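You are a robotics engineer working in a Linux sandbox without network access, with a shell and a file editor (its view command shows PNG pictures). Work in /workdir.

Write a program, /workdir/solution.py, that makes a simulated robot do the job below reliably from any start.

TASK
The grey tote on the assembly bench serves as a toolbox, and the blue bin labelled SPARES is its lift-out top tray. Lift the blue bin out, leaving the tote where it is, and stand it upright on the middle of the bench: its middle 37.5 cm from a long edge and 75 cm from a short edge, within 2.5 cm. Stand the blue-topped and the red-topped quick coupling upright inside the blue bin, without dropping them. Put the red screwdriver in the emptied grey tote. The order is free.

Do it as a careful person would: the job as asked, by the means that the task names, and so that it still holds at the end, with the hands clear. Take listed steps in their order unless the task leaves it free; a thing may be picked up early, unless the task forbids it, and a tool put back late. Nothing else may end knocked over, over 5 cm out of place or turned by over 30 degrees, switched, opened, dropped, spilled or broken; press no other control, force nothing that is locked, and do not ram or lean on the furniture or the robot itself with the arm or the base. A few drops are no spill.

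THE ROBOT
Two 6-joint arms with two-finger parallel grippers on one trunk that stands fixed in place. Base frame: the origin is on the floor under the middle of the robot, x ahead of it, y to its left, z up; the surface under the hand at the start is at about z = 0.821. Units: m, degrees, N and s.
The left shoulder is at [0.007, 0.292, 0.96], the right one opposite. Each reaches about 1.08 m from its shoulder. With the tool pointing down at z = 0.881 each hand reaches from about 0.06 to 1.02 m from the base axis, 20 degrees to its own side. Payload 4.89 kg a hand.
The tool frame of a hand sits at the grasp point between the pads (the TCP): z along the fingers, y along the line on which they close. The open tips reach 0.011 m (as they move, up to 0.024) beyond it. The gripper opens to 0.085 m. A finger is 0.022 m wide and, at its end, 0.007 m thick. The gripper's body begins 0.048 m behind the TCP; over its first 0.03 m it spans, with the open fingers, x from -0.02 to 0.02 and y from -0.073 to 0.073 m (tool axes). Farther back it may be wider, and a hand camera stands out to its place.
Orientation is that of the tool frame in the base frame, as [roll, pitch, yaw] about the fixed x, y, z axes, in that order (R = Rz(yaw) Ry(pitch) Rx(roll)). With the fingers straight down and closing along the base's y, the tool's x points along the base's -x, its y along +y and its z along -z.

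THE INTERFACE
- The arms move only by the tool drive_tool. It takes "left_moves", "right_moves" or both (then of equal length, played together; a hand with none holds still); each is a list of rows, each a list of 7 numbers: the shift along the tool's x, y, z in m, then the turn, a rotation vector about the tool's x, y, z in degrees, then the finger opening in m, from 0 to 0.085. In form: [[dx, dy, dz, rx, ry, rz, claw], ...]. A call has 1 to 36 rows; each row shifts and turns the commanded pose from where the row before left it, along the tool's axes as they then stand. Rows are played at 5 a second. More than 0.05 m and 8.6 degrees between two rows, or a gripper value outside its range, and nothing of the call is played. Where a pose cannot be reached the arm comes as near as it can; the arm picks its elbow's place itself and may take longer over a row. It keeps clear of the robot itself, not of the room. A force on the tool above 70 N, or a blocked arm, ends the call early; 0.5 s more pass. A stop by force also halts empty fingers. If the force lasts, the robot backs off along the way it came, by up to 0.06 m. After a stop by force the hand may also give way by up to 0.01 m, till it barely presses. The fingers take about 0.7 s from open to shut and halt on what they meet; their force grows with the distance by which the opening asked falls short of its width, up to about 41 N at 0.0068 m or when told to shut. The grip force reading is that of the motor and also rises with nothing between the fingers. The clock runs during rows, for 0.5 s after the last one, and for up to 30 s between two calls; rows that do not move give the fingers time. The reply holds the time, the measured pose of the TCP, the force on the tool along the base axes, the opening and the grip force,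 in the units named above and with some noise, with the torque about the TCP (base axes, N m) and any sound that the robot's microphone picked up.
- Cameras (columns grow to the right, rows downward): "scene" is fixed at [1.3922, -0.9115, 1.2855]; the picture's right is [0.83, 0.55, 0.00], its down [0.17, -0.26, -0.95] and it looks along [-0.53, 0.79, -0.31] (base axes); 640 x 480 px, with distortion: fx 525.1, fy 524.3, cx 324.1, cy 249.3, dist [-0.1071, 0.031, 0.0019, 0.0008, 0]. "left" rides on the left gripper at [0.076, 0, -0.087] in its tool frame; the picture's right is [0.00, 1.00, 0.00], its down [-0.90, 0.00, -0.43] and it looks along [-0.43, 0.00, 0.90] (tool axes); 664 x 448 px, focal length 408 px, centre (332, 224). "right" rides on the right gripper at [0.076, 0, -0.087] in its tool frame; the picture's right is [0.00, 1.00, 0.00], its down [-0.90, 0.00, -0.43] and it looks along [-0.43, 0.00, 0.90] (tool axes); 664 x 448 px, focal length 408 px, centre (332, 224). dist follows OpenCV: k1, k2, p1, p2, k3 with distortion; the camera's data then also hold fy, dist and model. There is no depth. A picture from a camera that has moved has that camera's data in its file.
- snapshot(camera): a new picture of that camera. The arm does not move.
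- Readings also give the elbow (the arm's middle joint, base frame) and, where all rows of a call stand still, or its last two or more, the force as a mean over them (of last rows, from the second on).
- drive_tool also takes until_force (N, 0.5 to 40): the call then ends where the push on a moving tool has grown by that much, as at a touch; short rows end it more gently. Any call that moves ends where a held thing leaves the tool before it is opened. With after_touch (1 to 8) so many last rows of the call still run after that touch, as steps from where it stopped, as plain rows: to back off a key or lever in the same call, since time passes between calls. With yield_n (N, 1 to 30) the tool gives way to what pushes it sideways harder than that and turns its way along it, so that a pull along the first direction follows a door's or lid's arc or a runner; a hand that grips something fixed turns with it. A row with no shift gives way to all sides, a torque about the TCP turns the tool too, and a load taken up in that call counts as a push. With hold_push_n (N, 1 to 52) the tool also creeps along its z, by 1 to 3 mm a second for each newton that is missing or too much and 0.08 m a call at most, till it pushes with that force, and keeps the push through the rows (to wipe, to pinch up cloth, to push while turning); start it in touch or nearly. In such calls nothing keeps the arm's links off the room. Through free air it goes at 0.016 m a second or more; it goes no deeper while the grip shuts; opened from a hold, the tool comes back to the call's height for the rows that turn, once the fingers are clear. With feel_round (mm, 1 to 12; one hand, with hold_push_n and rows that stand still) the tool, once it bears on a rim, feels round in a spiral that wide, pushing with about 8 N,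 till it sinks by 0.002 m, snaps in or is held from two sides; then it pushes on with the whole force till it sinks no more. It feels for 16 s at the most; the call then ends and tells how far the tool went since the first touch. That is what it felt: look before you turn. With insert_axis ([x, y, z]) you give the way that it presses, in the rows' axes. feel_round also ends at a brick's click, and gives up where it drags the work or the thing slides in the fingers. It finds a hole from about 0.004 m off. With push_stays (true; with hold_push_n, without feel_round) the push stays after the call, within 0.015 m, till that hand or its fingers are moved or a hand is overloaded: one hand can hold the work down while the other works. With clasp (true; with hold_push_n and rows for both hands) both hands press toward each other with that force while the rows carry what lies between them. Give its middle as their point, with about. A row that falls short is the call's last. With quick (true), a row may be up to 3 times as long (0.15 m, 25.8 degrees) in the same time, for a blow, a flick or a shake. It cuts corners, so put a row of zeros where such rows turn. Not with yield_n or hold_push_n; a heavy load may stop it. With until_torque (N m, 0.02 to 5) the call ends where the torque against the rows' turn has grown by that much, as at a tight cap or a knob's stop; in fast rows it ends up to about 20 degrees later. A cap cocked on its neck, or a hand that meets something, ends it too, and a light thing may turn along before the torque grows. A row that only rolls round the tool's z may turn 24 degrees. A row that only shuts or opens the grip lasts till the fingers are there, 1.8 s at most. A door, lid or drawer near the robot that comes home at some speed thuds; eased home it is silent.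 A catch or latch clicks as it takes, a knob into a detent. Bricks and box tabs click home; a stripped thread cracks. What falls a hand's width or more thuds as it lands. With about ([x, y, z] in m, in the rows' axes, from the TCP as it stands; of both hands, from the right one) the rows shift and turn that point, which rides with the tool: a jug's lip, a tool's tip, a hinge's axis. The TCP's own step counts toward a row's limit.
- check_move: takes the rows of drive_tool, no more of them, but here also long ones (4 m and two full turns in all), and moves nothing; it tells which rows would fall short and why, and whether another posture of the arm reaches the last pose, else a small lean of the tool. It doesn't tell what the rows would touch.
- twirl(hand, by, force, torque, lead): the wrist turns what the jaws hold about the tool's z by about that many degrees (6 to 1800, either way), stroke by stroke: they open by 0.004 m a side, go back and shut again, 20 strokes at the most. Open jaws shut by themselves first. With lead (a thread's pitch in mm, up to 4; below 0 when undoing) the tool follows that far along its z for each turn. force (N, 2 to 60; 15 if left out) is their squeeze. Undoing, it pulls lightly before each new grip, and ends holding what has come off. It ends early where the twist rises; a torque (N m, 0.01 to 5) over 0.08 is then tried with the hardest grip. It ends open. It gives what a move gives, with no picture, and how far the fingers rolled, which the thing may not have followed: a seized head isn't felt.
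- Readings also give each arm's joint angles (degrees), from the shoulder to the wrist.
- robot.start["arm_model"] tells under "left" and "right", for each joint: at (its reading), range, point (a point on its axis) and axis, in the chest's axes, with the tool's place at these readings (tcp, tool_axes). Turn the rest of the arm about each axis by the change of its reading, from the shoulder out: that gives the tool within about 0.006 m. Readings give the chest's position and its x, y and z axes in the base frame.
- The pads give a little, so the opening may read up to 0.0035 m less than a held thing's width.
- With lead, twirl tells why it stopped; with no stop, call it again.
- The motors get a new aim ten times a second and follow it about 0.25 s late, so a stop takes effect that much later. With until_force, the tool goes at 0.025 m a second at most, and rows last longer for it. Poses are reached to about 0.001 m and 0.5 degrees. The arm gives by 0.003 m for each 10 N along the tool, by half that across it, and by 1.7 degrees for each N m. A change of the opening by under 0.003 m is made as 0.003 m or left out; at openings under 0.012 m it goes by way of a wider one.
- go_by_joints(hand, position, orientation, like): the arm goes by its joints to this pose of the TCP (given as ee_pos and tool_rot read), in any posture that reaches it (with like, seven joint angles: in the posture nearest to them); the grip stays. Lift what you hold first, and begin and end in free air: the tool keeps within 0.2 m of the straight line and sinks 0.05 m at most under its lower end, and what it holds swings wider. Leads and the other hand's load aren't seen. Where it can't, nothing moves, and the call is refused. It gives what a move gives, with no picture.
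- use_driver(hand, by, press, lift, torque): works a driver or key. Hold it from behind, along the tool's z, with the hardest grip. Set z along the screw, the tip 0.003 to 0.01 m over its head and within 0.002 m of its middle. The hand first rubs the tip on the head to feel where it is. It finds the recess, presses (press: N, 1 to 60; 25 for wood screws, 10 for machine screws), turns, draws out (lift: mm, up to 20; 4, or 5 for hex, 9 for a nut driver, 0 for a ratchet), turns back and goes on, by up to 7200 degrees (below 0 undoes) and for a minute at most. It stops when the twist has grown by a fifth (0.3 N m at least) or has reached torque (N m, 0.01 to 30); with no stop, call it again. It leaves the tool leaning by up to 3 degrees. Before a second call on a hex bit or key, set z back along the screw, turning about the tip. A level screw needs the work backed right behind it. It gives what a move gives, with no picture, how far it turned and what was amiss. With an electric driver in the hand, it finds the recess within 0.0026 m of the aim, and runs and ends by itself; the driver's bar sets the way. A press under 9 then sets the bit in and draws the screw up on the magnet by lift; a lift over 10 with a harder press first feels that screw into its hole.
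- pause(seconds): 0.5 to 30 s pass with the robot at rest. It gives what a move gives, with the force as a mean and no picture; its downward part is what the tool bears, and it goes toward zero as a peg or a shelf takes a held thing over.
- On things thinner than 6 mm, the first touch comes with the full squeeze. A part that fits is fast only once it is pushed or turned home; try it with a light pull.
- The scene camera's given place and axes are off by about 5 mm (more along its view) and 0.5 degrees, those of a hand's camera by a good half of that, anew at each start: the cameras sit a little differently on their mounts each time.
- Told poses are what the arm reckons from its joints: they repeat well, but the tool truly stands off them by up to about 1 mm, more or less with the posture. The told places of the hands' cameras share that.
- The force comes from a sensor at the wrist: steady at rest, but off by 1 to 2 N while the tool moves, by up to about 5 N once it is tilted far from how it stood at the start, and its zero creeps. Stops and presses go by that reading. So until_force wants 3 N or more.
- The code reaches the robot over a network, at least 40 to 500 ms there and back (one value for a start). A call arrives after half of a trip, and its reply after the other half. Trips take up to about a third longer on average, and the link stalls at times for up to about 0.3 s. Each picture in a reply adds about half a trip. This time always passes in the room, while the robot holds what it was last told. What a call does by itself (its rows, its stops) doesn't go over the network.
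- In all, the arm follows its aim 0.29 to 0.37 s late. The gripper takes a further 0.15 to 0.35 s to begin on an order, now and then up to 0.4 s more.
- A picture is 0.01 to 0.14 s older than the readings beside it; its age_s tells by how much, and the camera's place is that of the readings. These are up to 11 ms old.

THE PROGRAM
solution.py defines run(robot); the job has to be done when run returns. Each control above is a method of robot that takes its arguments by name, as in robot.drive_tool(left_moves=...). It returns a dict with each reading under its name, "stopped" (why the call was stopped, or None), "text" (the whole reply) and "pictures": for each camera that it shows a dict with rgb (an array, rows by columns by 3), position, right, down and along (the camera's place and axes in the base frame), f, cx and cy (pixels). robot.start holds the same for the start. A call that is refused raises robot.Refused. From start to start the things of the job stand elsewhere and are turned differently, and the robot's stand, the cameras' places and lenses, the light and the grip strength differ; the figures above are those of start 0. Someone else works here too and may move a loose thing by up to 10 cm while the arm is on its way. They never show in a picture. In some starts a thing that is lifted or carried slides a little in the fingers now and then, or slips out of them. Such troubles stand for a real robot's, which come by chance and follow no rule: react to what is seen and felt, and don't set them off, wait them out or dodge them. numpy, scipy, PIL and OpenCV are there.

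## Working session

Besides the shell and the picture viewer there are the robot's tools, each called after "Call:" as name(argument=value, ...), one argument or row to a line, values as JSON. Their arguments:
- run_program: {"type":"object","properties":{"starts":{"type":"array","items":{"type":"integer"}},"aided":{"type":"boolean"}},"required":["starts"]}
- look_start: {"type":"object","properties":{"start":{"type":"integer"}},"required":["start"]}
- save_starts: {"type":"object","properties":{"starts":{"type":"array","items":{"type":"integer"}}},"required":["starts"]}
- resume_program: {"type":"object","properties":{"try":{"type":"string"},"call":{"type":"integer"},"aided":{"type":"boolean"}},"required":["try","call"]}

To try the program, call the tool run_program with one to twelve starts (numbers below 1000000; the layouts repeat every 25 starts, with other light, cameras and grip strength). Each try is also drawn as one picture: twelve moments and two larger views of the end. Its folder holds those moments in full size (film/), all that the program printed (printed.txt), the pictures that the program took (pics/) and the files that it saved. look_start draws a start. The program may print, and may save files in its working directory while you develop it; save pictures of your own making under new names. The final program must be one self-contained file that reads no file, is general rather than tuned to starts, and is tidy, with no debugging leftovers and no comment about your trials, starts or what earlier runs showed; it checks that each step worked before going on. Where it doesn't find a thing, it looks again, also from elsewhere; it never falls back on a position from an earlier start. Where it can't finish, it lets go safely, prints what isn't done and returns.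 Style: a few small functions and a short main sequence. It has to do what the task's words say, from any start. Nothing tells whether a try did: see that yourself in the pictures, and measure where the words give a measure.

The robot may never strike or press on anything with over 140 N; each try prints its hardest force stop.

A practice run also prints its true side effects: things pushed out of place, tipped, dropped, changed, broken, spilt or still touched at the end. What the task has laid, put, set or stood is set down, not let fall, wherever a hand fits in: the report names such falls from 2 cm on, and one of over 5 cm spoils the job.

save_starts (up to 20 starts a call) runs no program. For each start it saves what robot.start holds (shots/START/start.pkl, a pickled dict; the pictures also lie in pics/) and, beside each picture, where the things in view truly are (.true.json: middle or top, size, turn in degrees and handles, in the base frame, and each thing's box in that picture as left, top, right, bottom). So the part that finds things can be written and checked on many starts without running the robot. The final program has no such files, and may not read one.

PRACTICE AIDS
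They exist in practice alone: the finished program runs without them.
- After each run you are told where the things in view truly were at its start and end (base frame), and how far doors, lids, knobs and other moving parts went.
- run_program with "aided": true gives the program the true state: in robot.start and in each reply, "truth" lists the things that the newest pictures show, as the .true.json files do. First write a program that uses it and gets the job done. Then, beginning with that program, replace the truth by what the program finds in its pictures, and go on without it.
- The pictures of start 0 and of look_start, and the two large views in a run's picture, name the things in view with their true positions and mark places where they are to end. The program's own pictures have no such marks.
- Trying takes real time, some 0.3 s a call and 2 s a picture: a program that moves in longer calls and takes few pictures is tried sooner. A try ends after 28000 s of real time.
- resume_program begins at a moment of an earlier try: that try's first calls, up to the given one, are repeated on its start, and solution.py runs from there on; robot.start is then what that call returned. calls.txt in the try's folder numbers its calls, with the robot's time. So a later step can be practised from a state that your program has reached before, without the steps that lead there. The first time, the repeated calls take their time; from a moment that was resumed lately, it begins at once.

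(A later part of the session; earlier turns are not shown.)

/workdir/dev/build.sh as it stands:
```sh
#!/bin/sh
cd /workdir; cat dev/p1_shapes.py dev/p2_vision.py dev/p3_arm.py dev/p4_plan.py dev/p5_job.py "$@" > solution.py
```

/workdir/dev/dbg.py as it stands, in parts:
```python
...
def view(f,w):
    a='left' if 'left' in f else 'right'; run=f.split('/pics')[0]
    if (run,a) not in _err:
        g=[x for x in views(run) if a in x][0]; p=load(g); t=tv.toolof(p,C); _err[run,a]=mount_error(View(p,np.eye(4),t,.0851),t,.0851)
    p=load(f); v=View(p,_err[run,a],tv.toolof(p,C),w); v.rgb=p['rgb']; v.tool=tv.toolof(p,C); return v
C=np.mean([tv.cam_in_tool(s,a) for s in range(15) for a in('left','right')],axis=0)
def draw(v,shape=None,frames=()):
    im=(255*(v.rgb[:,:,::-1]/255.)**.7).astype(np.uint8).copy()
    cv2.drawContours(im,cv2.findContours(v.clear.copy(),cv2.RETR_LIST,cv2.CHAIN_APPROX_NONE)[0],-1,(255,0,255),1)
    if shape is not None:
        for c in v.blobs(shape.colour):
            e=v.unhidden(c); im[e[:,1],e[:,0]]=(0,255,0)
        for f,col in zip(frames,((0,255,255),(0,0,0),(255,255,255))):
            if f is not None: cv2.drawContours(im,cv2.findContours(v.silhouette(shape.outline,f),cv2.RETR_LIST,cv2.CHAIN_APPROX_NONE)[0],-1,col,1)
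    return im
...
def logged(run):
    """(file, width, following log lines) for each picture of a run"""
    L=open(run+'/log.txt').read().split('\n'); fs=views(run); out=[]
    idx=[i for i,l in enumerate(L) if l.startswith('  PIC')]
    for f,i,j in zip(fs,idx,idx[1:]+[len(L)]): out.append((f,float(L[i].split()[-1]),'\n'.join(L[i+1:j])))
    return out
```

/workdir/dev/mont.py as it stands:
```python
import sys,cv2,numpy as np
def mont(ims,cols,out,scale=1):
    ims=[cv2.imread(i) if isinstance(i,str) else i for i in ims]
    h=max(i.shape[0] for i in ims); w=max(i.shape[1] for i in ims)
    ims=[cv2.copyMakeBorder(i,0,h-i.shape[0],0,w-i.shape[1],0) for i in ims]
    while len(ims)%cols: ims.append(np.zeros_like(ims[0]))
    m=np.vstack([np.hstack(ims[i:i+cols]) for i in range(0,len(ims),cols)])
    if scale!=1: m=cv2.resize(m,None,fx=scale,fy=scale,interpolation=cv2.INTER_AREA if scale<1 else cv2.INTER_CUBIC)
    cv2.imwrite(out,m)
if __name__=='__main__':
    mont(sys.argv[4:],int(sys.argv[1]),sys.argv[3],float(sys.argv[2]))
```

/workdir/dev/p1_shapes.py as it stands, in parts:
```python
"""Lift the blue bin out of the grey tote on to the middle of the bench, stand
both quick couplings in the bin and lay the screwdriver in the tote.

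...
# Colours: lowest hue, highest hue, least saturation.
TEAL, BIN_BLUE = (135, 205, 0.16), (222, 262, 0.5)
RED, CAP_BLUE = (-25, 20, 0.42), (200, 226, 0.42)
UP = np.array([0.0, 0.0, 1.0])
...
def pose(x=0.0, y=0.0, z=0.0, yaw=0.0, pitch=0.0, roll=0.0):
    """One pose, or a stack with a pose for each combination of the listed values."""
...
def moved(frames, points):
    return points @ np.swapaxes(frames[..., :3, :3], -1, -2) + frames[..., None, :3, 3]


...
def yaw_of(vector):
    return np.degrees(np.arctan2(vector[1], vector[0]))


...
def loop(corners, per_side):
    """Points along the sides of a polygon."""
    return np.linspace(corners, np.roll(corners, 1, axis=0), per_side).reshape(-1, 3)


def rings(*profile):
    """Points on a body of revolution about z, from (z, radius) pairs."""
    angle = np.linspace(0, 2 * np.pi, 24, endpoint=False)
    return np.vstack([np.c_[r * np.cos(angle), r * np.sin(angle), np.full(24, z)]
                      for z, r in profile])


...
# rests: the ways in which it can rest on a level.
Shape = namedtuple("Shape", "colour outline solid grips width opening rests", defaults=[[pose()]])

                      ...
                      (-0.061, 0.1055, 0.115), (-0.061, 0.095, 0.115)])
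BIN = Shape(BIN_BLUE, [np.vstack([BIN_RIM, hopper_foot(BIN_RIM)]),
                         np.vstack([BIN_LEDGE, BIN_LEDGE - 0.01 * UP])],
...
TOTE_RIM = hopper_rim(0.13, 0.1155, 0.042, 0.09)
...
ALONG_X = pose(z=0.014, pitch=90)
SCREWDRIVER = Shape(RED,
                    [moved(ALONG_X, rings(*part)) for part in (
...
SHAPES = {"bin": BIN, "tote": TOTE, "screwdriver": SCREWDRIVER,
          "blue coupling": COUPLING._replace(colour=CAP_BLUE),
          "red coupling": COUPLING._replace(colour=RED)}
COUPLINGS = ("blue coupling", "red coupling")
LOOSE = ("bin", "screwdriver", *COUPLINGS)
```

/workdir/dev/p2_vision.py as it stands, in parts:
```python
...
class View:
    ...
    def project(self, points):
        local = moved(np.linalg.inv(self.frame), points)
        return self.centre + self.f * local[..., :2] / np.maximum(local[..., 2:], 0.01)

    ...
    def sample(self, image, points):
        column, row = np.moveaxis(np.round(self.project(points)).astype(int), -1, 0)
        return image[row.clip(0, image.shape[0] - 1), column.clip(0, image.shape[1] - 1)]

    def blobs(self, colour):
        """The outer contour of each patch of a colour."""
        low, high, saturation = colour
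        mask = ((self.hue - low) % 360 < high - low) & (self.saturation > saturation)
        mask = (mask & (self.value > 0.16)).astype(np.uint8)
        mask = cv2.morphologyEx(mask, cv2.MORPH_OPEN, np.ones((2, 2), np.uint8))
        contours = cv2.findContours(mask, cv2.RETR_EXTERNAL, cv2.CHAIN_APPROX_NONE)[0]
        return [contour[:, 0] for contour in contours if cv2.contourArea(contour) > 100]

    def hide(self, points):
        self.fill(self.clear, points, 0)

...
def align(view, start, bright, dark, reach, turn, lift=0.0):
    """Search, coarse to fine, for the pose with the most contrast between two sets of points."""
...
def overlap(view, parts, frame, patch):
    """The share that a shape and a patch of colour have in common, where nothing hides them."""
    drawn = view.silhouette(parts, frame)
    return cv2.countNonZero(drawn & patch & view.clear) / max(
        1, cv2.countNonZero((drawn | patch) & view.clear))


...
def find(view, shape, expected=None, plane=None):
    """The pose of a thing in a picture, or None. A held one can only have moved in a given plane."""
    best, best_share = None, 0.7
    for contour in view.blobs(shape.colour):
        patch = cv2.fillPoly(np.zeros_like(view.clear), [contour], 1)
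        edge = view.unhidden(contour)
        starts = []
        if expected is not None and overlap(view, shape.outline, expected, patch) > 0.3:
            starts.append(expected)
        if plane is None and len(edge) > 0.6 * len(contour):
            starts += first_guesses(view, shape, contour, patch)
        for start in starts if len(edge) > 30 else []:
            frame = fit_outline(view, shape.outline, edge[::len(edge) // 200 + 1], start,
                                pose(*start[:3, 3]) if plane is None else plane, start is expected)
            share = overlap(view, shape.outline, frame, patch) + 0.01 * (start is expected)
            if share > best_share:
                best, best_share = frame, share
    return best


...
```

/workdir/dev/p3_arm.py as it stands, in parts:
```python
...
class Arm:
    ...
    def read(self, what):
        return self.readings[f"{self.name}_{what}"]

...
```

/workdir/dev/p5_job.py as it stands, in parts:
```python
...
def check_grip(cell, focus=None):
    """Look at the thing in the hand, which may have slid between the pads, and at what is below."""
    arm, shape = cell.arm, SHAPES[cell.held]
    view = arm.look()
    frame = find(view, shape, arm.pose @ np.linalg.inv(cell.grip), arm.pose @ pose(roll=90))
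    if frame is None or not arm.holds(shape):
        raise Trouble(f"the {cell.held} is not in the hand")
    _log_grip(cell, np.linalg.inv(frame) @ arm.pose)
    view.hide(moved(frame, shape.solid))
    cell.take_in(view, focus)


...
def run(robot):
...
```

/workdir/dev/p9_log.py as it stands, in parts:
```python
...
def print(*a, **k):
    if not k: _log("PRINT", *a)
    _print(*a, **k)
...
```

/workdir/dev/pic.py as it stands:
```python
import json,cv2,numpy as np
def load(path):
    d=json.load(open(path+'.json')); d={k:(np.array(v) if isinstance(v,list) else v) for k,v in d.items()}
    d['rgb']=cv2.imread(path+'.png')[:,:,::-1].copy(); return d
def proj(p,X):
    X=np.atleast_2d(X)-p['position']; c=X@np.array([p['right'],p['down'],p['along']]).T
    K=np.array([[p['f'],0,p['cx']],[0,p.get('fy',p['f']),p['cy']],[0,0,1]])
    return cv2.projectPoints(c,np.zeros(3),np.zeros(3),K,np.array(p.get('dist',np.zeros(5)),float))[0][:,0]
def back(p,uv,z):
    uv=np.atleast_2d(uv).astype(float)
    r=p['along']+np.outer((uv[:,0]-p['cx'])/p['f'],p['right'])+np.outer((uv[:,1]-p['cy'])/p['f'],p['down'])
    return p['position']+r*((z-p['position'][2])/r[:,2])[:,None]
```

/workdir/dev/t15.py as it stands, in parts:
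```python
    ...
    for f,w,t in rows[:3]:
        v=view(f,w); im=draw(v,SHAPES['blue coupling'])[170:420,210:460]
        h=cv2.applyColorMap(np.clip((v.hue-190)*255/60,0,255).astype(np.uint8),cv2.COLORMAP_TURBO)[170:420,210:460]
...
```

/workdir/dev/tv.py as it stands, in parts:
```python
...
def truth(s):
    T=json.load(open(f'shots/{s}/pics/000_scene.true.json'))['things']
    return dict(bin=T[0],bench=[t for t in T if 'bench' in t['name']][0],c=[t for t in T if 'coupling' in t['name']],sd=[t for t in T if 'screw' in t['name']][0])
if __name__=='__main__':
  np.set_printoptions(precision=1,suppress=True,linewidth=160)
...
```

View /workdir/pics/a.png

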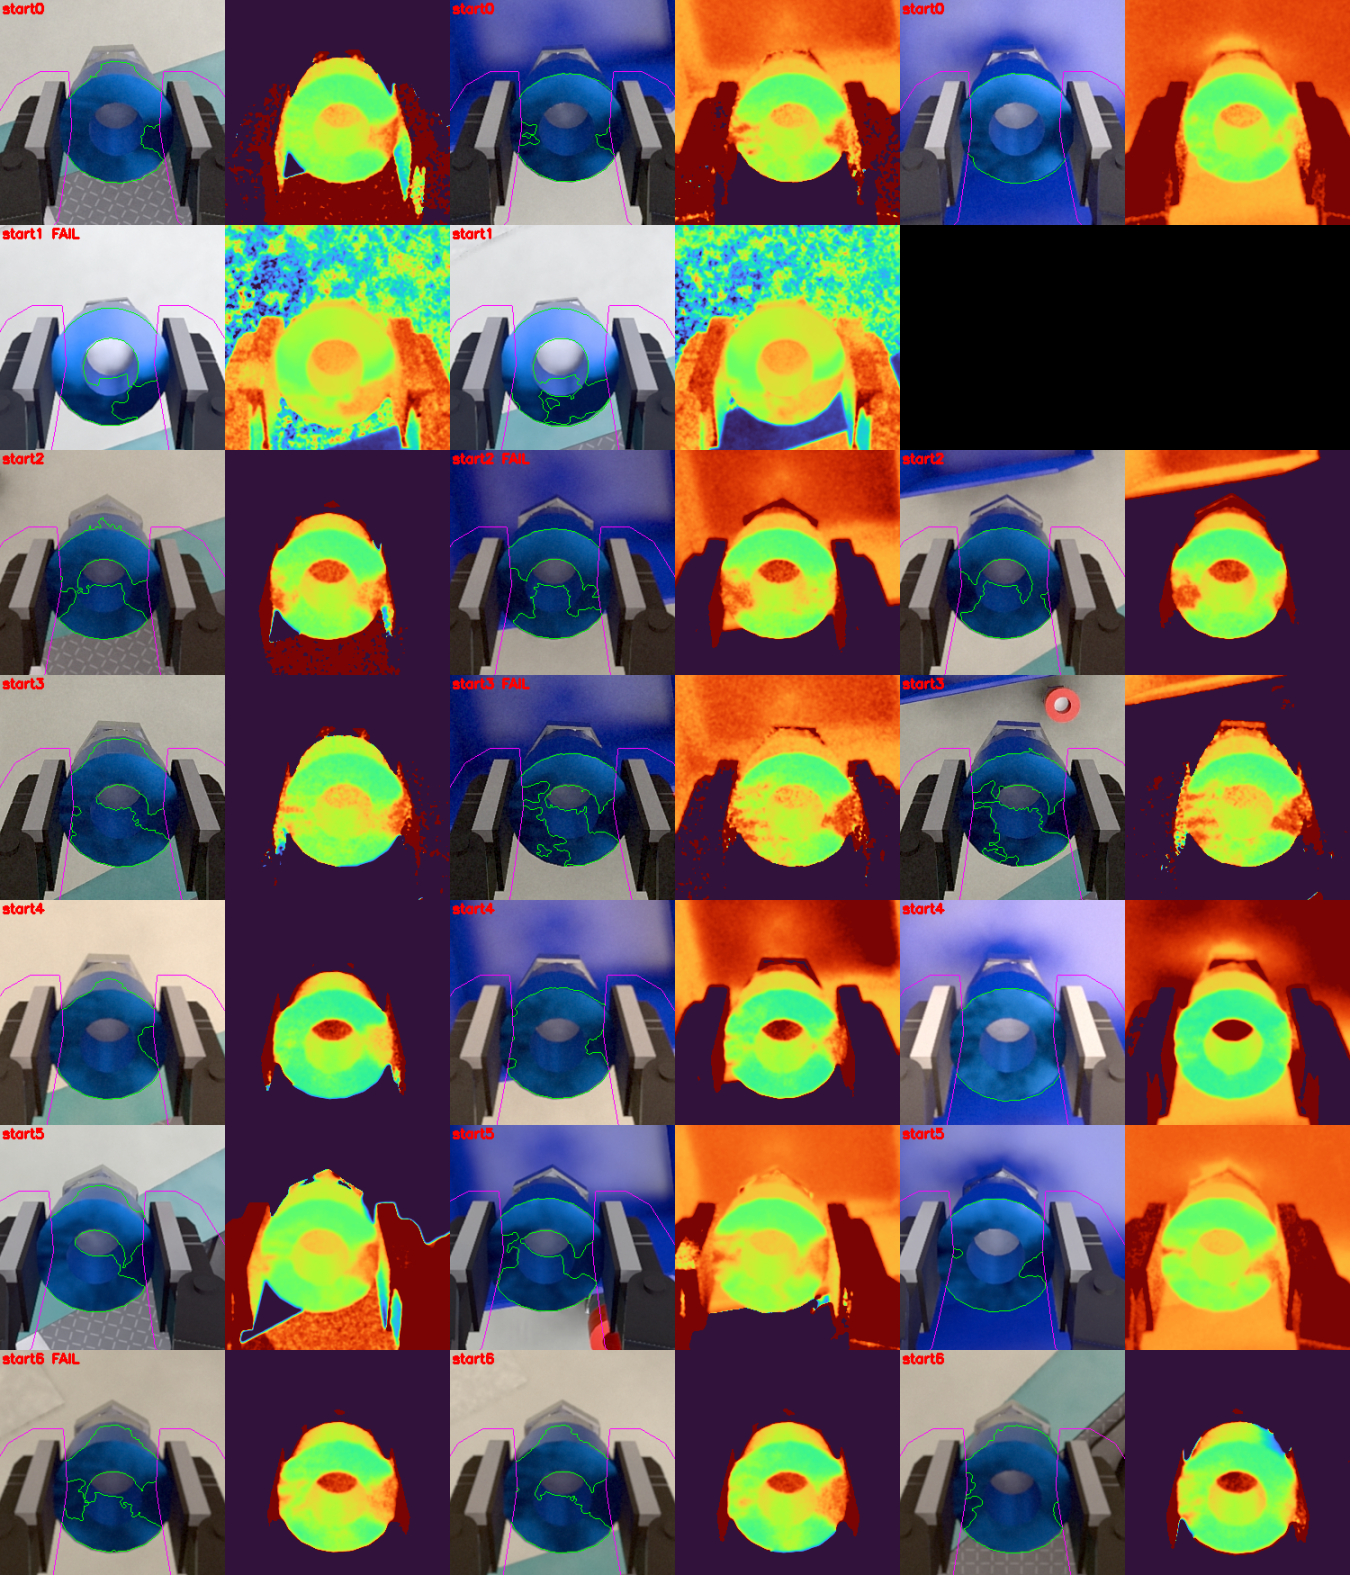

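```bash
cd /workdir && for s in 1 2 3 4 5 6; do echo "== $s"; grep "INHAND" runs/011_start$s/log.txt | sed 's/INHAND//; s/shift//; s/turn//; s/ coupling//; s/screwdriver/sd/' | tr -s ' ' | tr '\n' ';'; echo; grep "CHOOSE" runs/011_start$s/log.txt | cut -c1-150 | awk 'NR%2==0'; grep "stopped" runs/011_start$s/log.txt | cut -c1-75; done
```

```text
== 1
 bin [-0.3 0. 0.5] [ 0. -0.5 0. ]; bin [-2.6 0. 4.1] [ 0. -2.1 -0. ]; bin [-0.7 0. 1.2] [ 0. -0.7 0. ]; sd [-1.3 -0. 3.9] [ 0. -1. -0.]; sd [-0.9 -0. 3. ] [ 0. -0.1 -0. ]; sd [-0.5 -0. 2.3] [ 0. -0.5 0. ];
CHOOSE bin 0.1s right score 31.5 hand [ 812.  -295.6  922.3] rpy[180.  -30.   89.9] roll -79 -> [974.8   3.9 822. ] rpy[  0.    0.  -28.2] roll -137
CHOOSE screwdriver 0.1s right score 34.9 hand [740.  119.7 850.5] rpy[-180.    10.   -95.8] roll 57 -> [ 883.3 -304.9  825. ] rpy[   0.     0.  -165.3
CHOOSE blue coupling 1.2s left score 19.7 hand [784.2 372.5 886.1] rpy[180.  -25.  -18.9] roll 152 -> [974.3  23.4 825. ] rpy[  0.    0.  -28.2] roll 
  t44.7 r rows14 [911.4  35.3 919.2] rpy[179.8 -30.1  61.8] w2.9 F[ 0.  -1.
  t86.7 r rows14 [ 934.5 -293.2  854.1] rpy[ 179.9   10.  -166.3] w32.0 F[-
== 2
 bin [ 0. 0. -0.1] [-0. 0.3 0. ]; bin [-14.3 0. -2.8] [-0. -0.6 -0. ]; bin [-14.1 0. -3.1] [-0. -0.4 0. ]; sd [0.3 0. 1.6] [ 0. -0.3 -0. ]; sd [ 0.6 -0. 1.2] [ 0. -0.7 -0. ]; sd [ 1. -0. 0.6] [ 0. -0.8 -0. ]; blue [-6.8 -0. 6.3] [-0. -1.5 0. ]; blue [-6.9 0. 7. ] [-0. -1.7 0. ]; blue [-4.6 -0. 5.5] [ 0. -1.3 -0. ]; blue [-5. 0. 5.2] [ 0. -1.3 -0. ]; blue [-2.9 -0. 4. ] [ 0. -0.7 -0. ];
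CHOOSE bin 0.1s right score 32.7 hand [ 854.1 -244.8  919.7] rpy[180.  -20.   90.5] roll -86 -> [926.4  50.5 822. ] rpy[  0.   0. -25.] roll -137
CHOOSE screwdriver 0.1s right score 33.9 hand [671.6 236.8 851.3] rpy[180.   20.  -81.6] roll 63 -> [ 932.5 -270.6  825. ] rpy[   0.     0.  -163.5] r
CHOOSE blue coupling 3.3s left score 33.5 hand [673.7 338.7 886.7] rpy[180.  -15.  -17.8] roll 155 -> [918.7  59.1 825. ] rpy[  0.    0.  -34.8] roll 
CHOOSE blue coupling 3.8s left score 33.5 hand [626.3  -1.9 886.7] rpy[180. -15. -45.] roll 160 -> [918.8  58.7 825. ] rpy[  0.    0.  -34.9] roll 159
  t46.3 r rows14 [861.4  78.7 916.2] rpy[179.8 -20.   64.9] w2.8 F[-0.4  0.
  t92.6 r rows14 [ 975.9 -242.5  854.2] rpy[ 179.7   20.  -169.6] w31.9 F[0
  t159.4 l rows13 [625.4   2.1 886.8] rpy[179.7 -15.  -45. ] w36.3 F[ 0.4  
== 3
 bin [-13.4 0. 6.9] [-0. -6.1 0. ]; bin [-13.4 -0. 6.7] [-0. -6. 0.]; bin [-14.7 0. 6.5] [ 0. -6.2 -0. ]; sd [-1.3 -0. 4.4] [-0. -0.2 0. ]; sd [-0. -0. -0.] [-0. 2.2 -0. ]; sd [-0.8 -0. 1.2] [-0. 1.3 0. ]; blue [-1.1 0. 3.1] [-0. 0.4 0. ];
CHOOSE bin 0.1s right score 32.6 hand [ 805.8 -329.7  922.7] rpy[180.  -20.   89.7] roll -80 -> [926.8   5.9 822. ] rpy[  0.    0.  -24.9] roll -134
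CHOOSE screwdriver 0.1s right score 34.8 hand [ 651.9 -127.7  850.5] rpy[180.  -10.   91.9] roll -99 -> [ 876.2 -320.9  825. ] rpy[  0.    0.  -15.4] 
CHOOSE blue coupling 2.0s left score 32.1 hand [743.3 195.9 886.7] rpy[180.  -15.  -30.5] roll 156 -> [922.1  14.8 825. ] rpy[  0.    0.  -35.3] roll 
  t54.4 r rows13 [862.1  34.4 920. ] rpy[179.9 -20.   64.9] w2.9 F[0.6 0.6 
  t102.6 r rows14 [ 834.3 -307.4  853.9] rpy[-179.8   -9.8  164.8] w31.9 F[
== 4
 bin [-2.7 0. 6.3] [ 0. -2.9 0. ]; bin [-3.1 0. 7.2] [-0. -3.3 0. ]; bin [-3. -0. 7.1] [-0. -3.2 0. ]; sd [-0.7 -0. 1.3] [ 0. 0.8 -0. ]; sd [-0.9 0. 4.5] [-0. -1. 0.]; sd [-1. 0. 2.8] [ 0. -1.1 -0. ]; blue [-5.1 -0. 5.6] [ 0. -1.4 -0. ]; blue [-7.7 -0. 7.7] [-0. -2.1 -0. ]; blue [-6. -0. 4.8] [ 0. -1.9 -0. ]; red [-0.1 -0. -0.3] [ 0. 0.3 -0. ]; red [-3.5 -0. 2.8] [-0. -1.5 0. ]; red [-4.6 -0. 4. ] [ 0. -2. -0.];
CHOOSE bin 0.1s right score 33.0 hand [ 860.9 -243.9  922.7] rpy[180.  -20.   89.7] roll -87 -> [922.1  48.2 822. ] rpy[  0.   0. -25.] roll -137
CHOOSE screwdriver 0.1s right score 34.3 hand [ 679. -155.  849.] rpy[180.    0.   90.7] roll -101 -> [ 931.8 -255.   825. ] rpy[ 0.   0.  14.9] roll 
CHOOSE blue coupling 3.3s left score 33.6 hand [730.1 327.6 886.7] rpy[180.  -15.  -20.8] roll 154 -> [916.5  57.3 825. ] rpy[  0.    0.  -35.3] roll 
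CHOOSE red coupling 2.8s left score 31.4 hand [1031.3  302.9  886.4] rpy[180.  -20.  -20.5] roll 158 -> [923.8  -2.2 825. ] rpy[  0.    0.  -55.3] rol
  t44.3 r rows13 [857.   76.6 920.4] rpy[179.7 -20.   64.9] w2.7 F[-1.   0.
  t83.4 r rows13 [ 882.8 -268.   852.2] rpy[179.8   0.2  13.4] w31.6 F[-0.5
  t140.1 l rows13 [914.9  57.4 890.3] rpy[-179.9  -15.1  -35.1] w37.2 F[-0.
  t186.1 l rows14 [929.7  -1.6 889.2] rpy[-179.8  -20.5  -44.8] w36.0 F[-0.
== 5
 bin [-2. -0. 3.3] [-0. -1.7 0. ]; bin [-2.4 -0. 3.9] [ 0. -1.9 -0. ]; bin [-2.1 -0. 3.4] [ 0. -1.7 -0. ]; sd [ 0.1 0. -0.4] [ 0. 1.8 -0. ]; sd [ 0.3 -0. -0.3] [-0. 1.9 0. ]; sd [ 0.2 -0. -0.3] [ 0. 1.8 -0. ]; blue [-1.9 -0. 2. ] [-0. -0.2 0. ]; blue [-7.2 -0. 7.7] [-0. -1.2 0. ]; blue [-5.5 -0. 6. ] [ 0. -2. -0.]; red [ 1. -0. 0.2] [-0. 0.1 0. ]; red [-2.8 -0. 3.5] [ 0. -1.2 -0. ]; red [-5. 0. 5.7] [-0. -2.2 0. ];
CHOOSE bin 0.1s right score 31.8 hand [ 807.1 -225.2  922.3] rpy[180.  -30.   90.1] roll -84 -> [924.3  99.9 822. ] rpy[  0.    0.  -24.8] roll -140
CHOOSE screwdriver 0.1s right score 35.3 hand [664.4   2.1 850.5] rpy[180.  -10.  161.3] roll -41 -> [ 881.9 -213.1  825. ] rpy[  0.    0.  -14.8] rol
CHOOSE blue coupling 3.4s left score 34.3 hand [659.2 263.4 886.7] rpy[180.  -15.  -30.4] roll 149 -> [920.  107.6 825. ] rpy[  0.    0.  -34.8] roll 
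CHOOSE red coupling 6.1s left score 33.1 hand [787.5 145.9 886.7] rpy[180.  -15.  -60.4] roll 127 -> [913.7  46.8 825. ] rpy[  0.   0. -65.] roll 128
  t47.6 r rows14 [859.1 127.2 919.5] rpy[179.6 -30.2  65.2] w2.9 F[-0.4 -1.
  t88.6 r rows14 [ 832.1 -200.3  853.7] rpy[-179.9   -9.9  166.2] w31.6 F[-
  t145.7 l rows14 [918.  110.9 890.5] rpy[179.8 -15.2 -35.3] w36.4 F[1.2 0.
  t198.2 l rows14 [912.4  49.5 890.2] rpy[-179.6  -15.1  -65.3] w36.8 F[ 1.
== 6
 bin [-2.3 -0. 3.8] [-0. -1.7 0. ]; bin [-3.3 0. 5.2] [-0. -2.5 -0. ]; bin [-2.8 -0. 4.5] [-0. -2.2 -0. ]; sd [-1.8 0. 4.1] [ 0. -0.8 -0. ]; sd [-1.3 -0. 2.8] [-0. -0.4 0. ]; sd [-1.6 -0. 2.7] [-0. -1.2 0. ]; blue [-4.8 0. 4.2] [ 0. -1. -0.]; blue [-2.3 0. 1.9] [ 0. -0.2 -0. ]; blue [-2.3 -0. 0.8] [ 0. -0.4 -0. ]; blue [-2.2 0. 3.1] [-0. 0.1 0. ]; blue [-6.5 0. 8.6] [-0. -1.7 0. ]; blue [-5.5 -0. 5.4] [ 0. -1.7 -0. ]; red [-0.1 -0. -0.6] [-0. 0.3 -0. ]; red [-2.3 -0. 2.3] [-0. -0.4 -0. ]; red [-7. -0. 5.8] [-0. -2.1 0. ];
CHOOSE bin 0.1s right score 31.4 hand [ 804.8 -285.3  922.3] rpy[180.  -30.   90.1] roll -79 -> [924.8 100.9 822. ] rpy[  0.    0.  -24.9] roll -140
CHOOSE screwdriver 0.1s right score 32.9 hand [667.3 231.5 849. ] rpy[180.    0.  -28.3] roll 113 -> [ 877.4 -275.4  825. ] rpy[  0.    0.  -14.7] rol
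CHOOSE blue coupling 3.5s left score 34.3 hand [841.3 349.2 886.7] rpy[180.  -15.  -19.9] roll 154 -> [920.6 109.2 825. ] rpy[  0.    0.  -34.9] roll 
CHOOSE blue coupling 4.3s left score 34.3 hand [622.4  55.  886.7] rpy[180. -15. -42.] roll 158 -> [920.2 108.7 825. ] rpy[  0.    0.  -34.6] roll 156
CHOOSE red coupling 6.7s left score 32.8 hand [929.5 261.4 886.7] rpy[180.  -15.  -74.9] roll 103 -> [912.4  47.1 825. ] rpy[  0.    0.  -65.8] roll 1
  t46.4 r rows13 [859.7 128.1 918.9] rpy[179.8 -30.4  65.1] w2.9 F[ 0.3 -2.
  t91.6 r rows14 [ 817.1 -262.3  852.9] rpy[180.   -0.1 -15.3] w31.6 F[-0.1
  t151.0 l rows14 [623.6  52.5 886.2] rpy[-179.9  -15.   -45. ] w36.5 F[ 0.
  t229.4 l rows14 [918.6 111.2 889.3] rpy[-179.9  -15.1  -35.1] w36.5 F[-0.
  t280.4 l rows14 [912.8  50.5 889.6] rpy[180.  -14.9 -65.2] w36.8 F[-0.8  
```

```bash
cd /workdir && python3 - <<'E'
s=open('dev/p2_vision.py').read()
s=s.replace("(self.value > 0.16)","(self.value > 0.08)")
s=s.replace("    for contour in view.blobs(shape.colour):","    for contour in (contour for colour in shape.colours for contour in view.blobs(colour)):")
open('dev/p2_vision.py','w').write(s)
s=open('dev/p1_shapes.py').read()
s=s.replace('''TEAL, BIN_BLUE = (135, 205, 0.16), (222, 262, 0.5)
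RED, CAP_BLUE = (-25, 20, 0.42), (200, 226, 0.42)''','''TEAL = (135, 205, 0.16)
BIN_BLUES = [(222, 262, 0.5), (215, 262, 0.4)]
CAP_BLUES = [(200, hue, 0.42) for hue in (222, 226, 230, 234)]
REDS = [(-25, 20, 0.42), (-25, 20, 0.6)]''')
s=s.replace("Shape(BIN_BLUE,","Shape(BIN_BLUES,").replace("Shape(RED,","Shape(REDS,").replace("colour=CAP_BLUE","colours=CAP_BLUES").replace("colour=RED","colours=REDS").replace('"colour outline','"colours outline')
open('dev/p1_shapes.py','w').write(s)
s=open('dev/dbg.py').read()
s=s.replace("for c in v.blobs(shape.colour):","for c in v.blobs(shape.colours[k]):").replace("def draw(v,shape=None,frames=()):","def draw(v,shape=None,frames=(),k=0):")
open('dev/dbg.py','w').write(s)
E
dev/build.sh dev/p9_log.py
cat > dev/t16.py <<'E'
from dbg import *
from multiprocessing import Pool
def poses_in(run):
    """start and end pose of each thing, from the log"""
    P={}
    for l in open(run+'/log.txt'):
        if 'LOOK(' in l:
            for m in re.finditer(r'(blue coupling|red coupling|screwdriver|bin|tote) \[([^\]]*)\] (-?\d+)',l.split(')',1)[1]):
                P.setdefault(m[1],[]).append(pose(*np.array(m[2].split(),float)/1000,float(m[3])))
    return P
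def job(run):
    P=poses_in(run); out=[]
    for n,(f,w,t) in enumerate(logged(run)):
        if 'INHAND' in t or 'not in the hand' in t: continue
        v=view(f,w)
        for name in LOOSE:
            sh=SHAPES[name]; res=[]
            for col in sh.colours:
                g=find(v,sh._replace(colours=[col]))
                if g is None: res.append(None); continue
                share=max(overlap(v,sh.outline,g,cv2.fillPoly(np.zeros_like(v.clear),[c],1)) for c in v.blobs(col))
                d=min(np.linalg.norm((g-p)[:2,3]) for p in P[name]); iv=v.sample(v.clear,moved(g,np.vstack(sh.outline))).mean()
                res.append((share,d*1000,iv))
            if any(res): out.append((name,run[5:],n+1,res))
    return out
if __name__=='__main__':
    with Pool() as p: R=sum(p.map(job,sys.argv[2:]),[])
    pickle.dump(R,open('/tmp/R.pkl','wb'))
    for name in LOOSE:
        rs=[r for r in R if r[0]==name]; best=[max(x for x in r[3] if x) for r in rs]
        print(name,len(rs),'share pct',np.percentile([b[0] for b in best],[0,5,25,50]).round(2)*100,'per colour found',[sum(r[3][k] is not None for r in rs) for k in range(len(rs[0][3]))],'won',np.bincount([r[3].index(b) for r,b in zip(rs,best)]))
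        for r,b in zip(rs,best):
            if b[1]>6 or b[0]<.8: print('   ',r[1],r[2],'share %.2f d %.0f inview %.2f'%b)
E
time python3 dev/t16.py --offline runs/010_start0 runs/011_start*
```

```text
PRINT bin 53 share pct [70. 93. 97. 98.] per colour found [53, 52] won [15 38]
bin 53 share pct [70. 93. 97. 98.] per colour found [53, 52] won [15 38]
PRINT     011_start2 3 share 0.94 d 7 inview 0.95
    011_start2 3 share 0.94 d 7 inview 0.95
PRINT     011_start4 24 share 0.97 d 19 inview 1.00
    011_start4 24 share 0.97 d 19 inview 1.00
PRINT     011_start4 31 share 0.97 d 19 inview 1.00
    011_start4 31 share 0.97 d 19 inview 1.00
PRINT     011_start4 34 share 0.91 d 7 inview 0.30
    011_start4 34 share 0.91 d 7 inview 0.30
PRINT     011_start6 36 share 0.96 d 18 inview 1.00
    011_start6 36 share 0.96 d 18 inview 1.00
PRINT     011_start6 38 share 0.70 d 2 inview 0.20
    011_start6 38 share 0.70 d 2 inview 0.20
PRINT     011_start6 43 share 0.97 d 19 inview 1.00
    011_start6 43 share 0.97 d 19 inview 1.00
PRINT screwdriver 74 share pct [70. 73. 87. 90.] per colour found [71, 64] won [55 19]
screwdriver 74 share pct [70. 73. 87. 90.] per colour found [71, 64] won [55 19]
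PRINT     010_start0 18 share 0.82 d 323 inview 0.30
    010_start0 18 share 0.82 d 323 inview 0.30
PRINT     010_start0 19 share 0.72 d 334 inview 0.34
    010_start0 19 share 0.72 d 334 inview 0.34
PRINT     010_start0 24 share 0.87 d 99 inview 0.59
    010_start0 24 share 0.87 d 99 inview 0.59
PRINT     010_start0 31 share 0.87 d 99 inview 0.43
    010_start0 31 share 0.87 d 99 inview 0.43
PRINT     010_start0 32 share 0.76 d 262 inview 0.40
    010_start0 32 share 0.76 d 262 inview 0.40
PRINT     011_start1 1 share 0.73 d 0 inview 1.00
    011_start1 1 share 0.73 d 0 inview 1.00
PRINT     011_start1 2 share 0.75 d 99 inview 0.30
    011_start1 2 share 0.75 d 99 inview 0.30
PRINT     011_start1 22 share 0.72 d 134 inview 0.35
    011_start1 22 share 0.72 d 134 inview 0.35
PRINT     011_start2 10 share 0.78 d 21 inview 0.69
    011_start2 10 share 0.78 d 21 inview 0.69
PRINT     011_start3 10 share 0.81 d 188 inview 0.30
    011_start3 10 share 0.81 d 188 inview 0.30
PRINT     011_start4 32 share 0.70 d 296 inview 0.33
    011_start4 32 share 0.70 d 296 inview 0.33
PRINT     011_start4 33 share 0.72 d 11 inview 1.00
    011_start4 33 share 0.72 d 11 inview 1.00
PRINT     011_start5 18 share 0.79 d 166 inview 0.30
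    011_start5 18 share 0.79 d 166 inview 0.30
PRINT     011_start6 44 share 0.87 d 266 inview 0.28
    011_start6 44 share 0.87 d 266 inview 0.28
PRINT     011_start6 45 share 0.76 d 332 inview 0.32
    011_start6 45 share 0.76 d 332 inview 0.32
PRINT blue coupling 68 share pct [74. 85. 92. 94.] per colour found [63, 65, 66, 61] won [18 30 18  2]
blue coupling 68 share pct [74. 85. 92. 94.] per colour found [63, 65, 66, 61] won [18 30 18  2]
PRINT     011_start4 6 share 0.80 d 194 inview 0.46
    011_start4 6 share 0.80 d 194 inview 0.46
PRINT     011_start5 26 share 0.74 d 1 inview 0.46
    011_start5 26 share 0.74 d 1 inview 0.46
PRINT red coupling 54 share pct [78. 88. 94. 96.] per colour found [54, 51] won [42 12]
red coupling 54 share pct [78. 88. 94. 96.] per colour found [54, 51] won [42 12]
PRINT     011_start6 44 share 0.78 d 5 inview 0.60
    011_start6 44 share 0.78 d 5 inview 0.60
real	1m12.759s
user	1m50.353s
sys	0m1.742s
```

```bash
cd /workdir && sed -i 's/if not k: _log("PRINT", \*a)/if not k and _logf is not __import__("sys").stdout: _log("PRINT", *a)/' dev/p9_log.py && dev/build.sh dev/p9_log.py && cat > dev/t17.py <<'E'
from dbg import *
ims=[]
for run in ['runs/010_start0']+[f'runs/011_start{s}' for s in range(1,7)]:
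    s=int(run.split('start')[-1])%25; T=tv.truth(s); e=pose(*T['bin']['centre'][:2],.822)@pose(y=-.0045); o=[]
    for f,w,t in logged(run):
        if 'LOOK(tote)' in t:
            v=view(f,w)
            if 'INHAND' in t: v.hide(moved(v.tool,rings((0,.03),(.03,.03))))
            def beside_rim(gap): return loop(TOTE_RIM + gap * np.sign(TOTE_RIM) * (1, 1, 0), 20)
            g,sc=align(v,e@pose(.008,.003),beside_rim(.001),beside_rim(-.006),.03,9)
            o.append(f'{(g-e)[:2,3]*1000} {yaw_of(g[:,0]):.1f} s{sc:.2f}')
            if s in (1,2,5) and len(o)<4:
                im=draw(v)
                for fr,col in((e,(0,255,255)),(g,(0,0,255))): cv2.polylines(im,[v.project(moved(fr,TOTE_RIM)).round().astype(np.int32)],True,col,1)
                ims.append(im)
    print(s,' | '.join(o))
mont(ims,3,'pics/a.png',.75)
E
python3 dev/t17.py --offline
```

```text
0 [1.5 2. ] -0.2 s0.74 | [6.5 0.5] 0.0 s0.47 | [ 0.5 -0. ] -0.0 s0.44 | [1.5 1.5] -0.6 s0.58
1 [-0.5  0. ] -0.6 s0.75 | [2.4 1.1] -1.7 s0.37 | [-1.5  0.5] -0.2 s0.62
2 [5.6 5.2] -4.5 s0.33 | [-0.  2.] 0.4 s0.59 | [0.  2.5] 0.6 s0.53
3 [14. -1.] 0.1 s0.57 | [5.1 1.1] -0.0 s0.49 | [0.5 1. ] 0.0 s0.49
4 [0.5 1. ] 0.0 s0.82 | [ 1.5 -0.5] -1.5 s0.30 | [1.  1.5] -0.3 s0.63 | [0.5 2.5] 0.1 s0.66
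5 [3.5 2.5] 1.2 s0.42 | [ 1.5 -0. ] 0.6 s0.51 | [-0.5 -0. ] -0.2 s0.68
6 [ 2.5 -0. ] 0.4 s0.74 | [-10.5  -0.5] -0.5 s0.33 | [3. 1.] 0.3 s0.55 | [ 3.  -0.5] -0.6 s0.58 | [ 3.5 -0.5] 0.0 s0.59
```

View /workdir/pics/a.png

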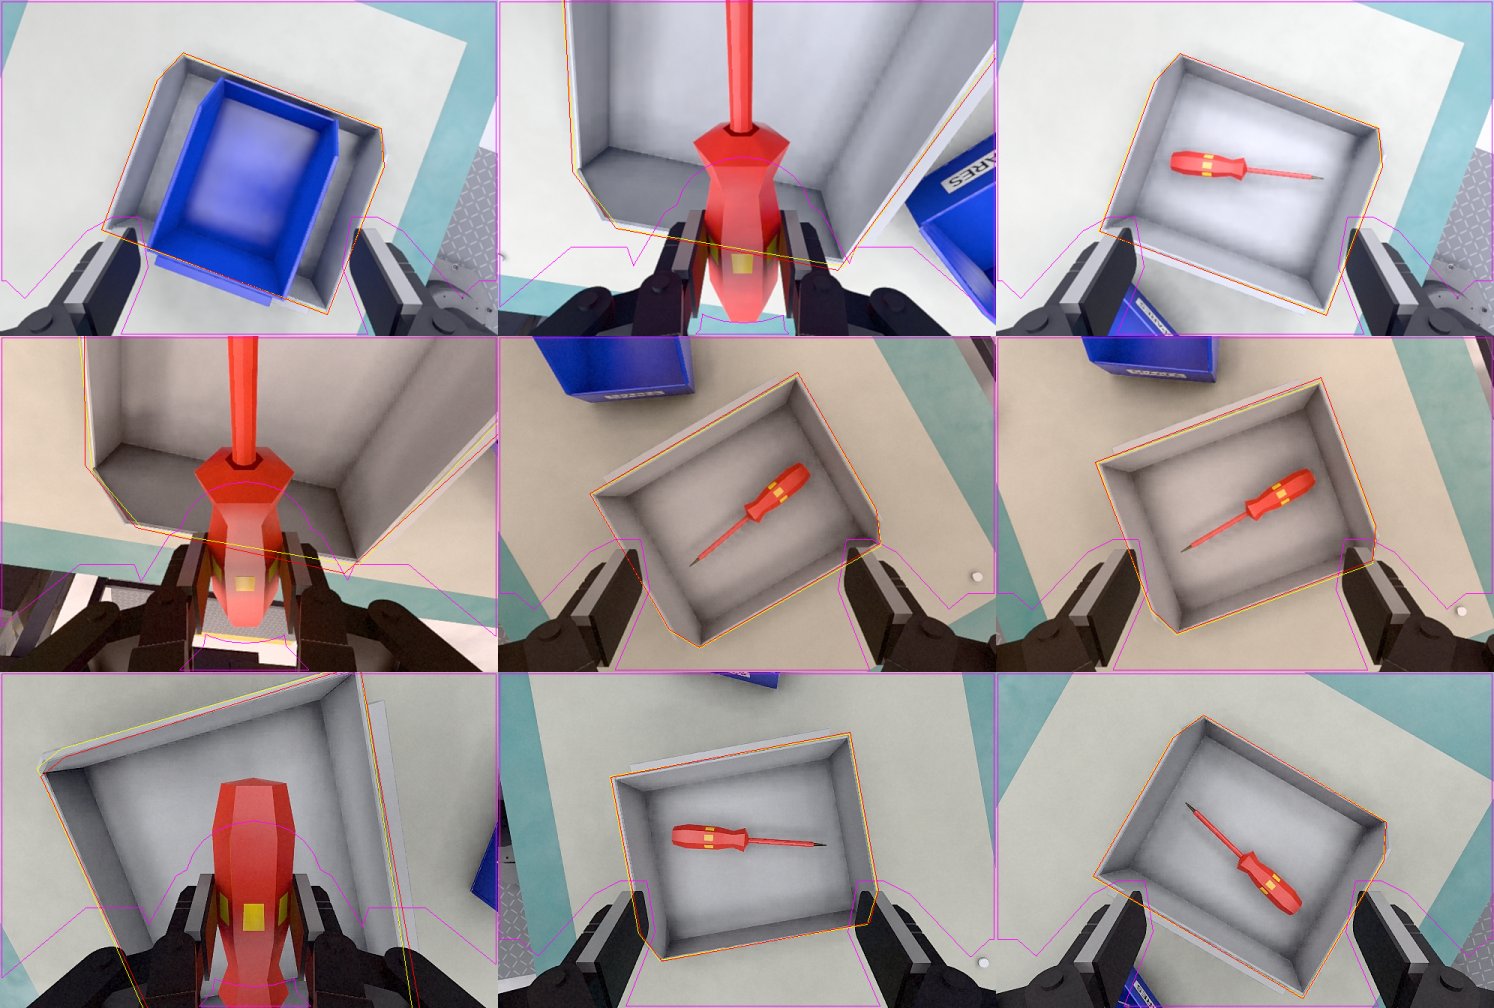

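```bash
cd /workdir && cat > dev/t17.py <<'E'
from dbg import *
def ft(view, expected):
    def beside_rim(gap): return loop(TOTE_RIM + gap * np.sign(TOTE_RIM) * (1, 1, 0), 20)
    frame=expected
    for outer,inner,reach,turn in STAGES:
        frame,score=align2(view,frame,beside_rim(outer),beside_rim(inner),reach,turn)
    return frame,score
def align2(view, start, bright, dark, reach, turn, lift=0.0):
    best, steps = start, np.linspace(-1, 1, 13)
    for scale in (1, 0.3, 0.1):
        frames = best @ pose(*[steps * scale * span if span else 0 for span in (reach, reach, lift, turn)])
        contrast = view.sample(view.b2, moved(frames, bright)) - view.sample(view.b2, moved(frames, dark))
        scores = np.nan_to_num(np.tanh(K * contrast)).mean(axis=1)
        best = frames[scores.argmax()]
    return best, scores.max()
rng=np.random.default_rng(0); D=[]
for run in ['runs/010_start0']+[f'runs/011_start{s}' for s in range(1,7)]:
    s=int(run.split('start')[-1])%25; T=tv.truth(s); e=pose(*T['bin']['centre'][:2],.822)@pose(y=-.0045)
    for k,(f,w,t) in enumerate(logged(run)):
        if 'LOOK(tote)' in t:
            v=view(f,w)
            v.b2=np.where((v.clear>0)&(v.saturation<.55),v.brightness,np.nan)
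            D.append((s,'hand' if 'INHAND' in t else 'nest' if k<5 else 'over',v,e))
for K,STAGES in ((2,[(.01,-.012,.12,30),(.001,-.006,.015,5)]),(5,[(.01,-.012,.12,30),(.001,-.006,.015,5)]),(5,[(.01,-.012,.12,24),(.004,-.008,.02,6),(.0,-.005,.006,2)])):
  print(K,STAGES)
  for kind in('nest','hand','over'):
    o=[]
    for s,k,v,e in D:
        if k!=kind: continue
        r=[ft(v,e@pose(*rng.uniform(-.07,.07,2),0,rng.uniform(-15,15))) for _ in range(3)]
        o.append(f"{s}:{max(np.linalg.norm((g-e)[:2,3])*1000 for g,_ in r):.0f}/{max(abs(yaw_of(g[:,0])) for g,_ in r):.1f}/s{min(x[1] for x in r):.2f}")
    print('  ',kind,' '.join(o))
E
time python3 dev/t17.py --offline
```

```text
2 [(0.01, -0.012, 0.12, 30), (0.001, -0.006, 0.015, 5)]
   nest 0:1/0.2/s0.64 1:2/0.2/s0.68 3:23/12.3/s0.37 4:1/0.4/s0.71 6:3/0.1/s0.68
   hand 0:6/0.2/s0.39 1:5/1.4/s0.27 2:6/1.5/s0.26 3:5/0.1/s0.43 4:53/4.4/s0.16 5:7/0.4/s0.40 6:48/0.6/s0.19
   over 0:0/0.2/s0.46 0:3/0.1/s0.57 1:1/0.5/s0.62 2:2/0.8/s0.58 2:3/0.4/s0.50 3:1/0.2/s0.47 4:2/0.1/s0.61 4:2/0.1/s0.63 5:2/0.3/s0.49 5:1/0.4/s0.67 6:3/0.3/s0.57 6:3/0.2/s0.60 6:3/0.4/s0.59
5 [(0.01, -0.012, 0.12, 30), (0.001, -0.006, 0.015, 5)]
   nest 0:1/0.1/s0.74 1:2/0.8/s0.79 3:32/28.8/s0.44 4:1/0.4/s0.83 6:3/0.1/s0.78
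   hand 0:6/0.0/s0.48 1:187/4.0/s0.30 2:9/1.6/s0.30 3:5/0.2/s0.50 4:74/10.7/s0.22 5:7/0.3/s0.47 6:49/1.1/s0.29
   over 0:1/0.2/s0.65 0:2/0.1/s0.80 1:2/0.4/s0.85 2:2/0.8/s0.82 2:3/0.5/s0.73 3:2/0.2/s0.65 4:2/0.3/s0.85 4:3/0.3/s0.87 5:2/0.8/s0.65 5:1/0.6/s0.88 6:3/0.3/s0.78 6:2/0.0/s0.83 6:3/0.4/s0.83
5 [(0.01, -0.012, 0.12, 24), (0.004, -0.008, 0.02, 6), (0.0, -0.005, 0.006, 2)]
   nest 0:1/0.3/s0.73 1:1/0.2/s0.78 3:22/14.3/s0.42 4:1/0.3/s0.82 6:3/0.2/s0.77
   hand 0:2/0.4/s0.46 1:184/6.2/s0.24 2:7/1.6/s0.27 3:6/0.6/s0.47 4:55/5.8/s0.21 5:3/0.6/s0.46 6:58/19.5/s0.17
   over 0:1/0.1/s0.60 0:2/0.2/s0.74 1:2/0.2/s0.80 2:3/0.6/s0.76 2:2/0.5/s0.68 3:1/0.3/s0.62 4:1/0.2/s0.77 4:0/0.3/s0.81 5:3/0.3/s0.62 5:3/0.1/s0.87 6:3/0.4/s0.72 6:3/0.2/s0.78 6:3/0.0/s0.78
real	0m48.703s
user	0m40.946s
sys	0m7.939s
```

```bash
cd /workdir && cat > dev/t18.py <<'E'
from dbg import *
run='runs/011_start3'; T=tv.truth(3); e=pose(*T['bin']['centre'][:2],.822)@pose(y=-.0045); ims=[]
for f,w,t in logged(run)[:4]:
    v=view(f,w); im=draw(v); cv2.polylines(im,[v.project(moved(e,TOTE_RIM)).round().astype(np.int32)],True,(0,255,255),1); ims.append(im); print(t[:300])
mont(ims,2,'pics/a.png',.8)
E
python3 dev/t18.py --offline; head -20 runs/011_start2/log.txt | cut -c1-200
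```

```text
BENCH None
  t8.2 l rows5 [ 419.4  500.2 1250. ] rpy[-179.9    0.3 -179.9] w85.1 F[ 0.2 -0.3 -0.3]   
  t10.3 r rows5 [ 580.8 -360.1 1298.8] rpy[-179.9   -0.3 -179.7] w85.1 F[0.5 0.3 0.3]   
BENCH [926.8   5.9 822. ] rpy[0.  0.  0.1]
  LOOK(None) 0.2s blue coupling [745.  196.9 822. ] -1; red coupling [803.6   5.8 822. ] -0
  LOOK(None) 0.3s bin [ 880.6 -326.9  825. ] -0; red coupling [806.7   1.5 822. ] -0; screwdriver [ 655.9 -172.2  822. ] -88
  t15.4 r rows13 [ 876.8 -350.8 1128.9] 
  LOOK(tote) 0.3s bin [ 876.7 -328.2  825. ] -0; screwdriver [ 655.6 -173.8  822. ] -88; tote [ 876.1 -330.9  822. ] -0
CHOOSE bin 0.1s right score 32.6 hand [ 806.1 -329.7  922.7] rpy[180.  -20.   89.8] roll -80 -> [926.8   5.9 822. ] rpy[  0.    0.  -24.9] roll -134
  t17.9 r rows1 [ 873.3 -348.2 
  LOOK(bin) 0.2s bin [ 876.3 -328.3  825. ] -0; screwdriver [ 655.4 -174.4  822. ] -88
CHOOSE bin 0.1s right score 32.6 hand [ 805.8 -329.7  922.7] rpy[180.  -20.   89.7] roll -80 -> [926.8   5.9 822. ] rpy[  0.    0.  -24.9] roll -134
  t21.4 r rows3 [ 806.  -329.1 1061.9] rpy[180.  -19.9  89.6] w3
  t2.6 r rows9 [ 419.4 -499.1 1250.6] rpy[179.9   0.1 180. ] w85.3 F[-0.1  0.3  0.1]   
  t4.3 l rows4 [ 580.2  419.9 1300.6] rpy[-179.9    0.1 -180. ] w85.3 F[-0.2 -0.1  0. ]   
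  PIC 1 left w 0.0853
BENCH None
  t6.5 l rows5 [ 420.2  499.6 1249.5] rpy[-179.9    0.2 -180. ] w85.3 F[ 0.1 -0.1 -0.2]   
  t8.3 r rows5 [ 580.  -360.4 1299. ] rpy[-179.8   -0.1 -180. ] w85.3 F[ 0.  -0.2  0.4]   
  PIC 2 right w 0.0853
BENCH [926.4  50.5 822. ] rpy[ 0.  0. -0.]
  LOOK(None) 0.3s blue coupling [677.  339.2 822. ] 2; red coupling [715.1 441.4 822. ] -0; screwdriver [680.1 192.4 822. ] -82
  LOOK(None) 0.2s 
  t11.4 r rows7 [ 620.   -50.1 1300.4] rpy[-180.    11.8 -179.8] w85.3 F[-0.1 -0.1  0.4]   
  PIC 3 right w 0.0853
  LOOK(None) 0.4s bin [ 932.1 -256.6  825. ] 2; screwdriver [678.1 190.1 822. ] -81
CHOOSE bin 0.1s right score 32.6 hand [ 861.7 -261.   922.3] rpy[180.  -30.   91.5] roll -80 -> [926.4  50.5 822. ] rpy[  0.   0. -25.] roll -137
  t16.2 r rows16 [ 922.  -274.8 1131.1] rpy[-179.9  -25.1   59.6] w85.3 F[-1.3  1.   1.7]   
  PIC 4 right w 0.0853
  LOOK(bin) 0.1s bin [ 924.6 -242.5  822. ] 0
CHOOSE bin 0.1s right score 32.7 hand [ 854.1 -244.8  919.7] rpy[180.  -20.   90.5] roll -86 -> [926.4  50.5 822. ] rpy[  0.   0. -25.] roll -137
  t19.0 r rows4 [ 854.6 -244.5 1059.6] rpy[179.9 -20.1  90.8] w35.3 F[-0.7  0.9  1.3]   
  t23.5 r rows2 [ 854.7 -245.6  969.7] rpy[179.9 -20.1  90.3] w35.3 F[-1.2  1.3  1.8] UF  
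```

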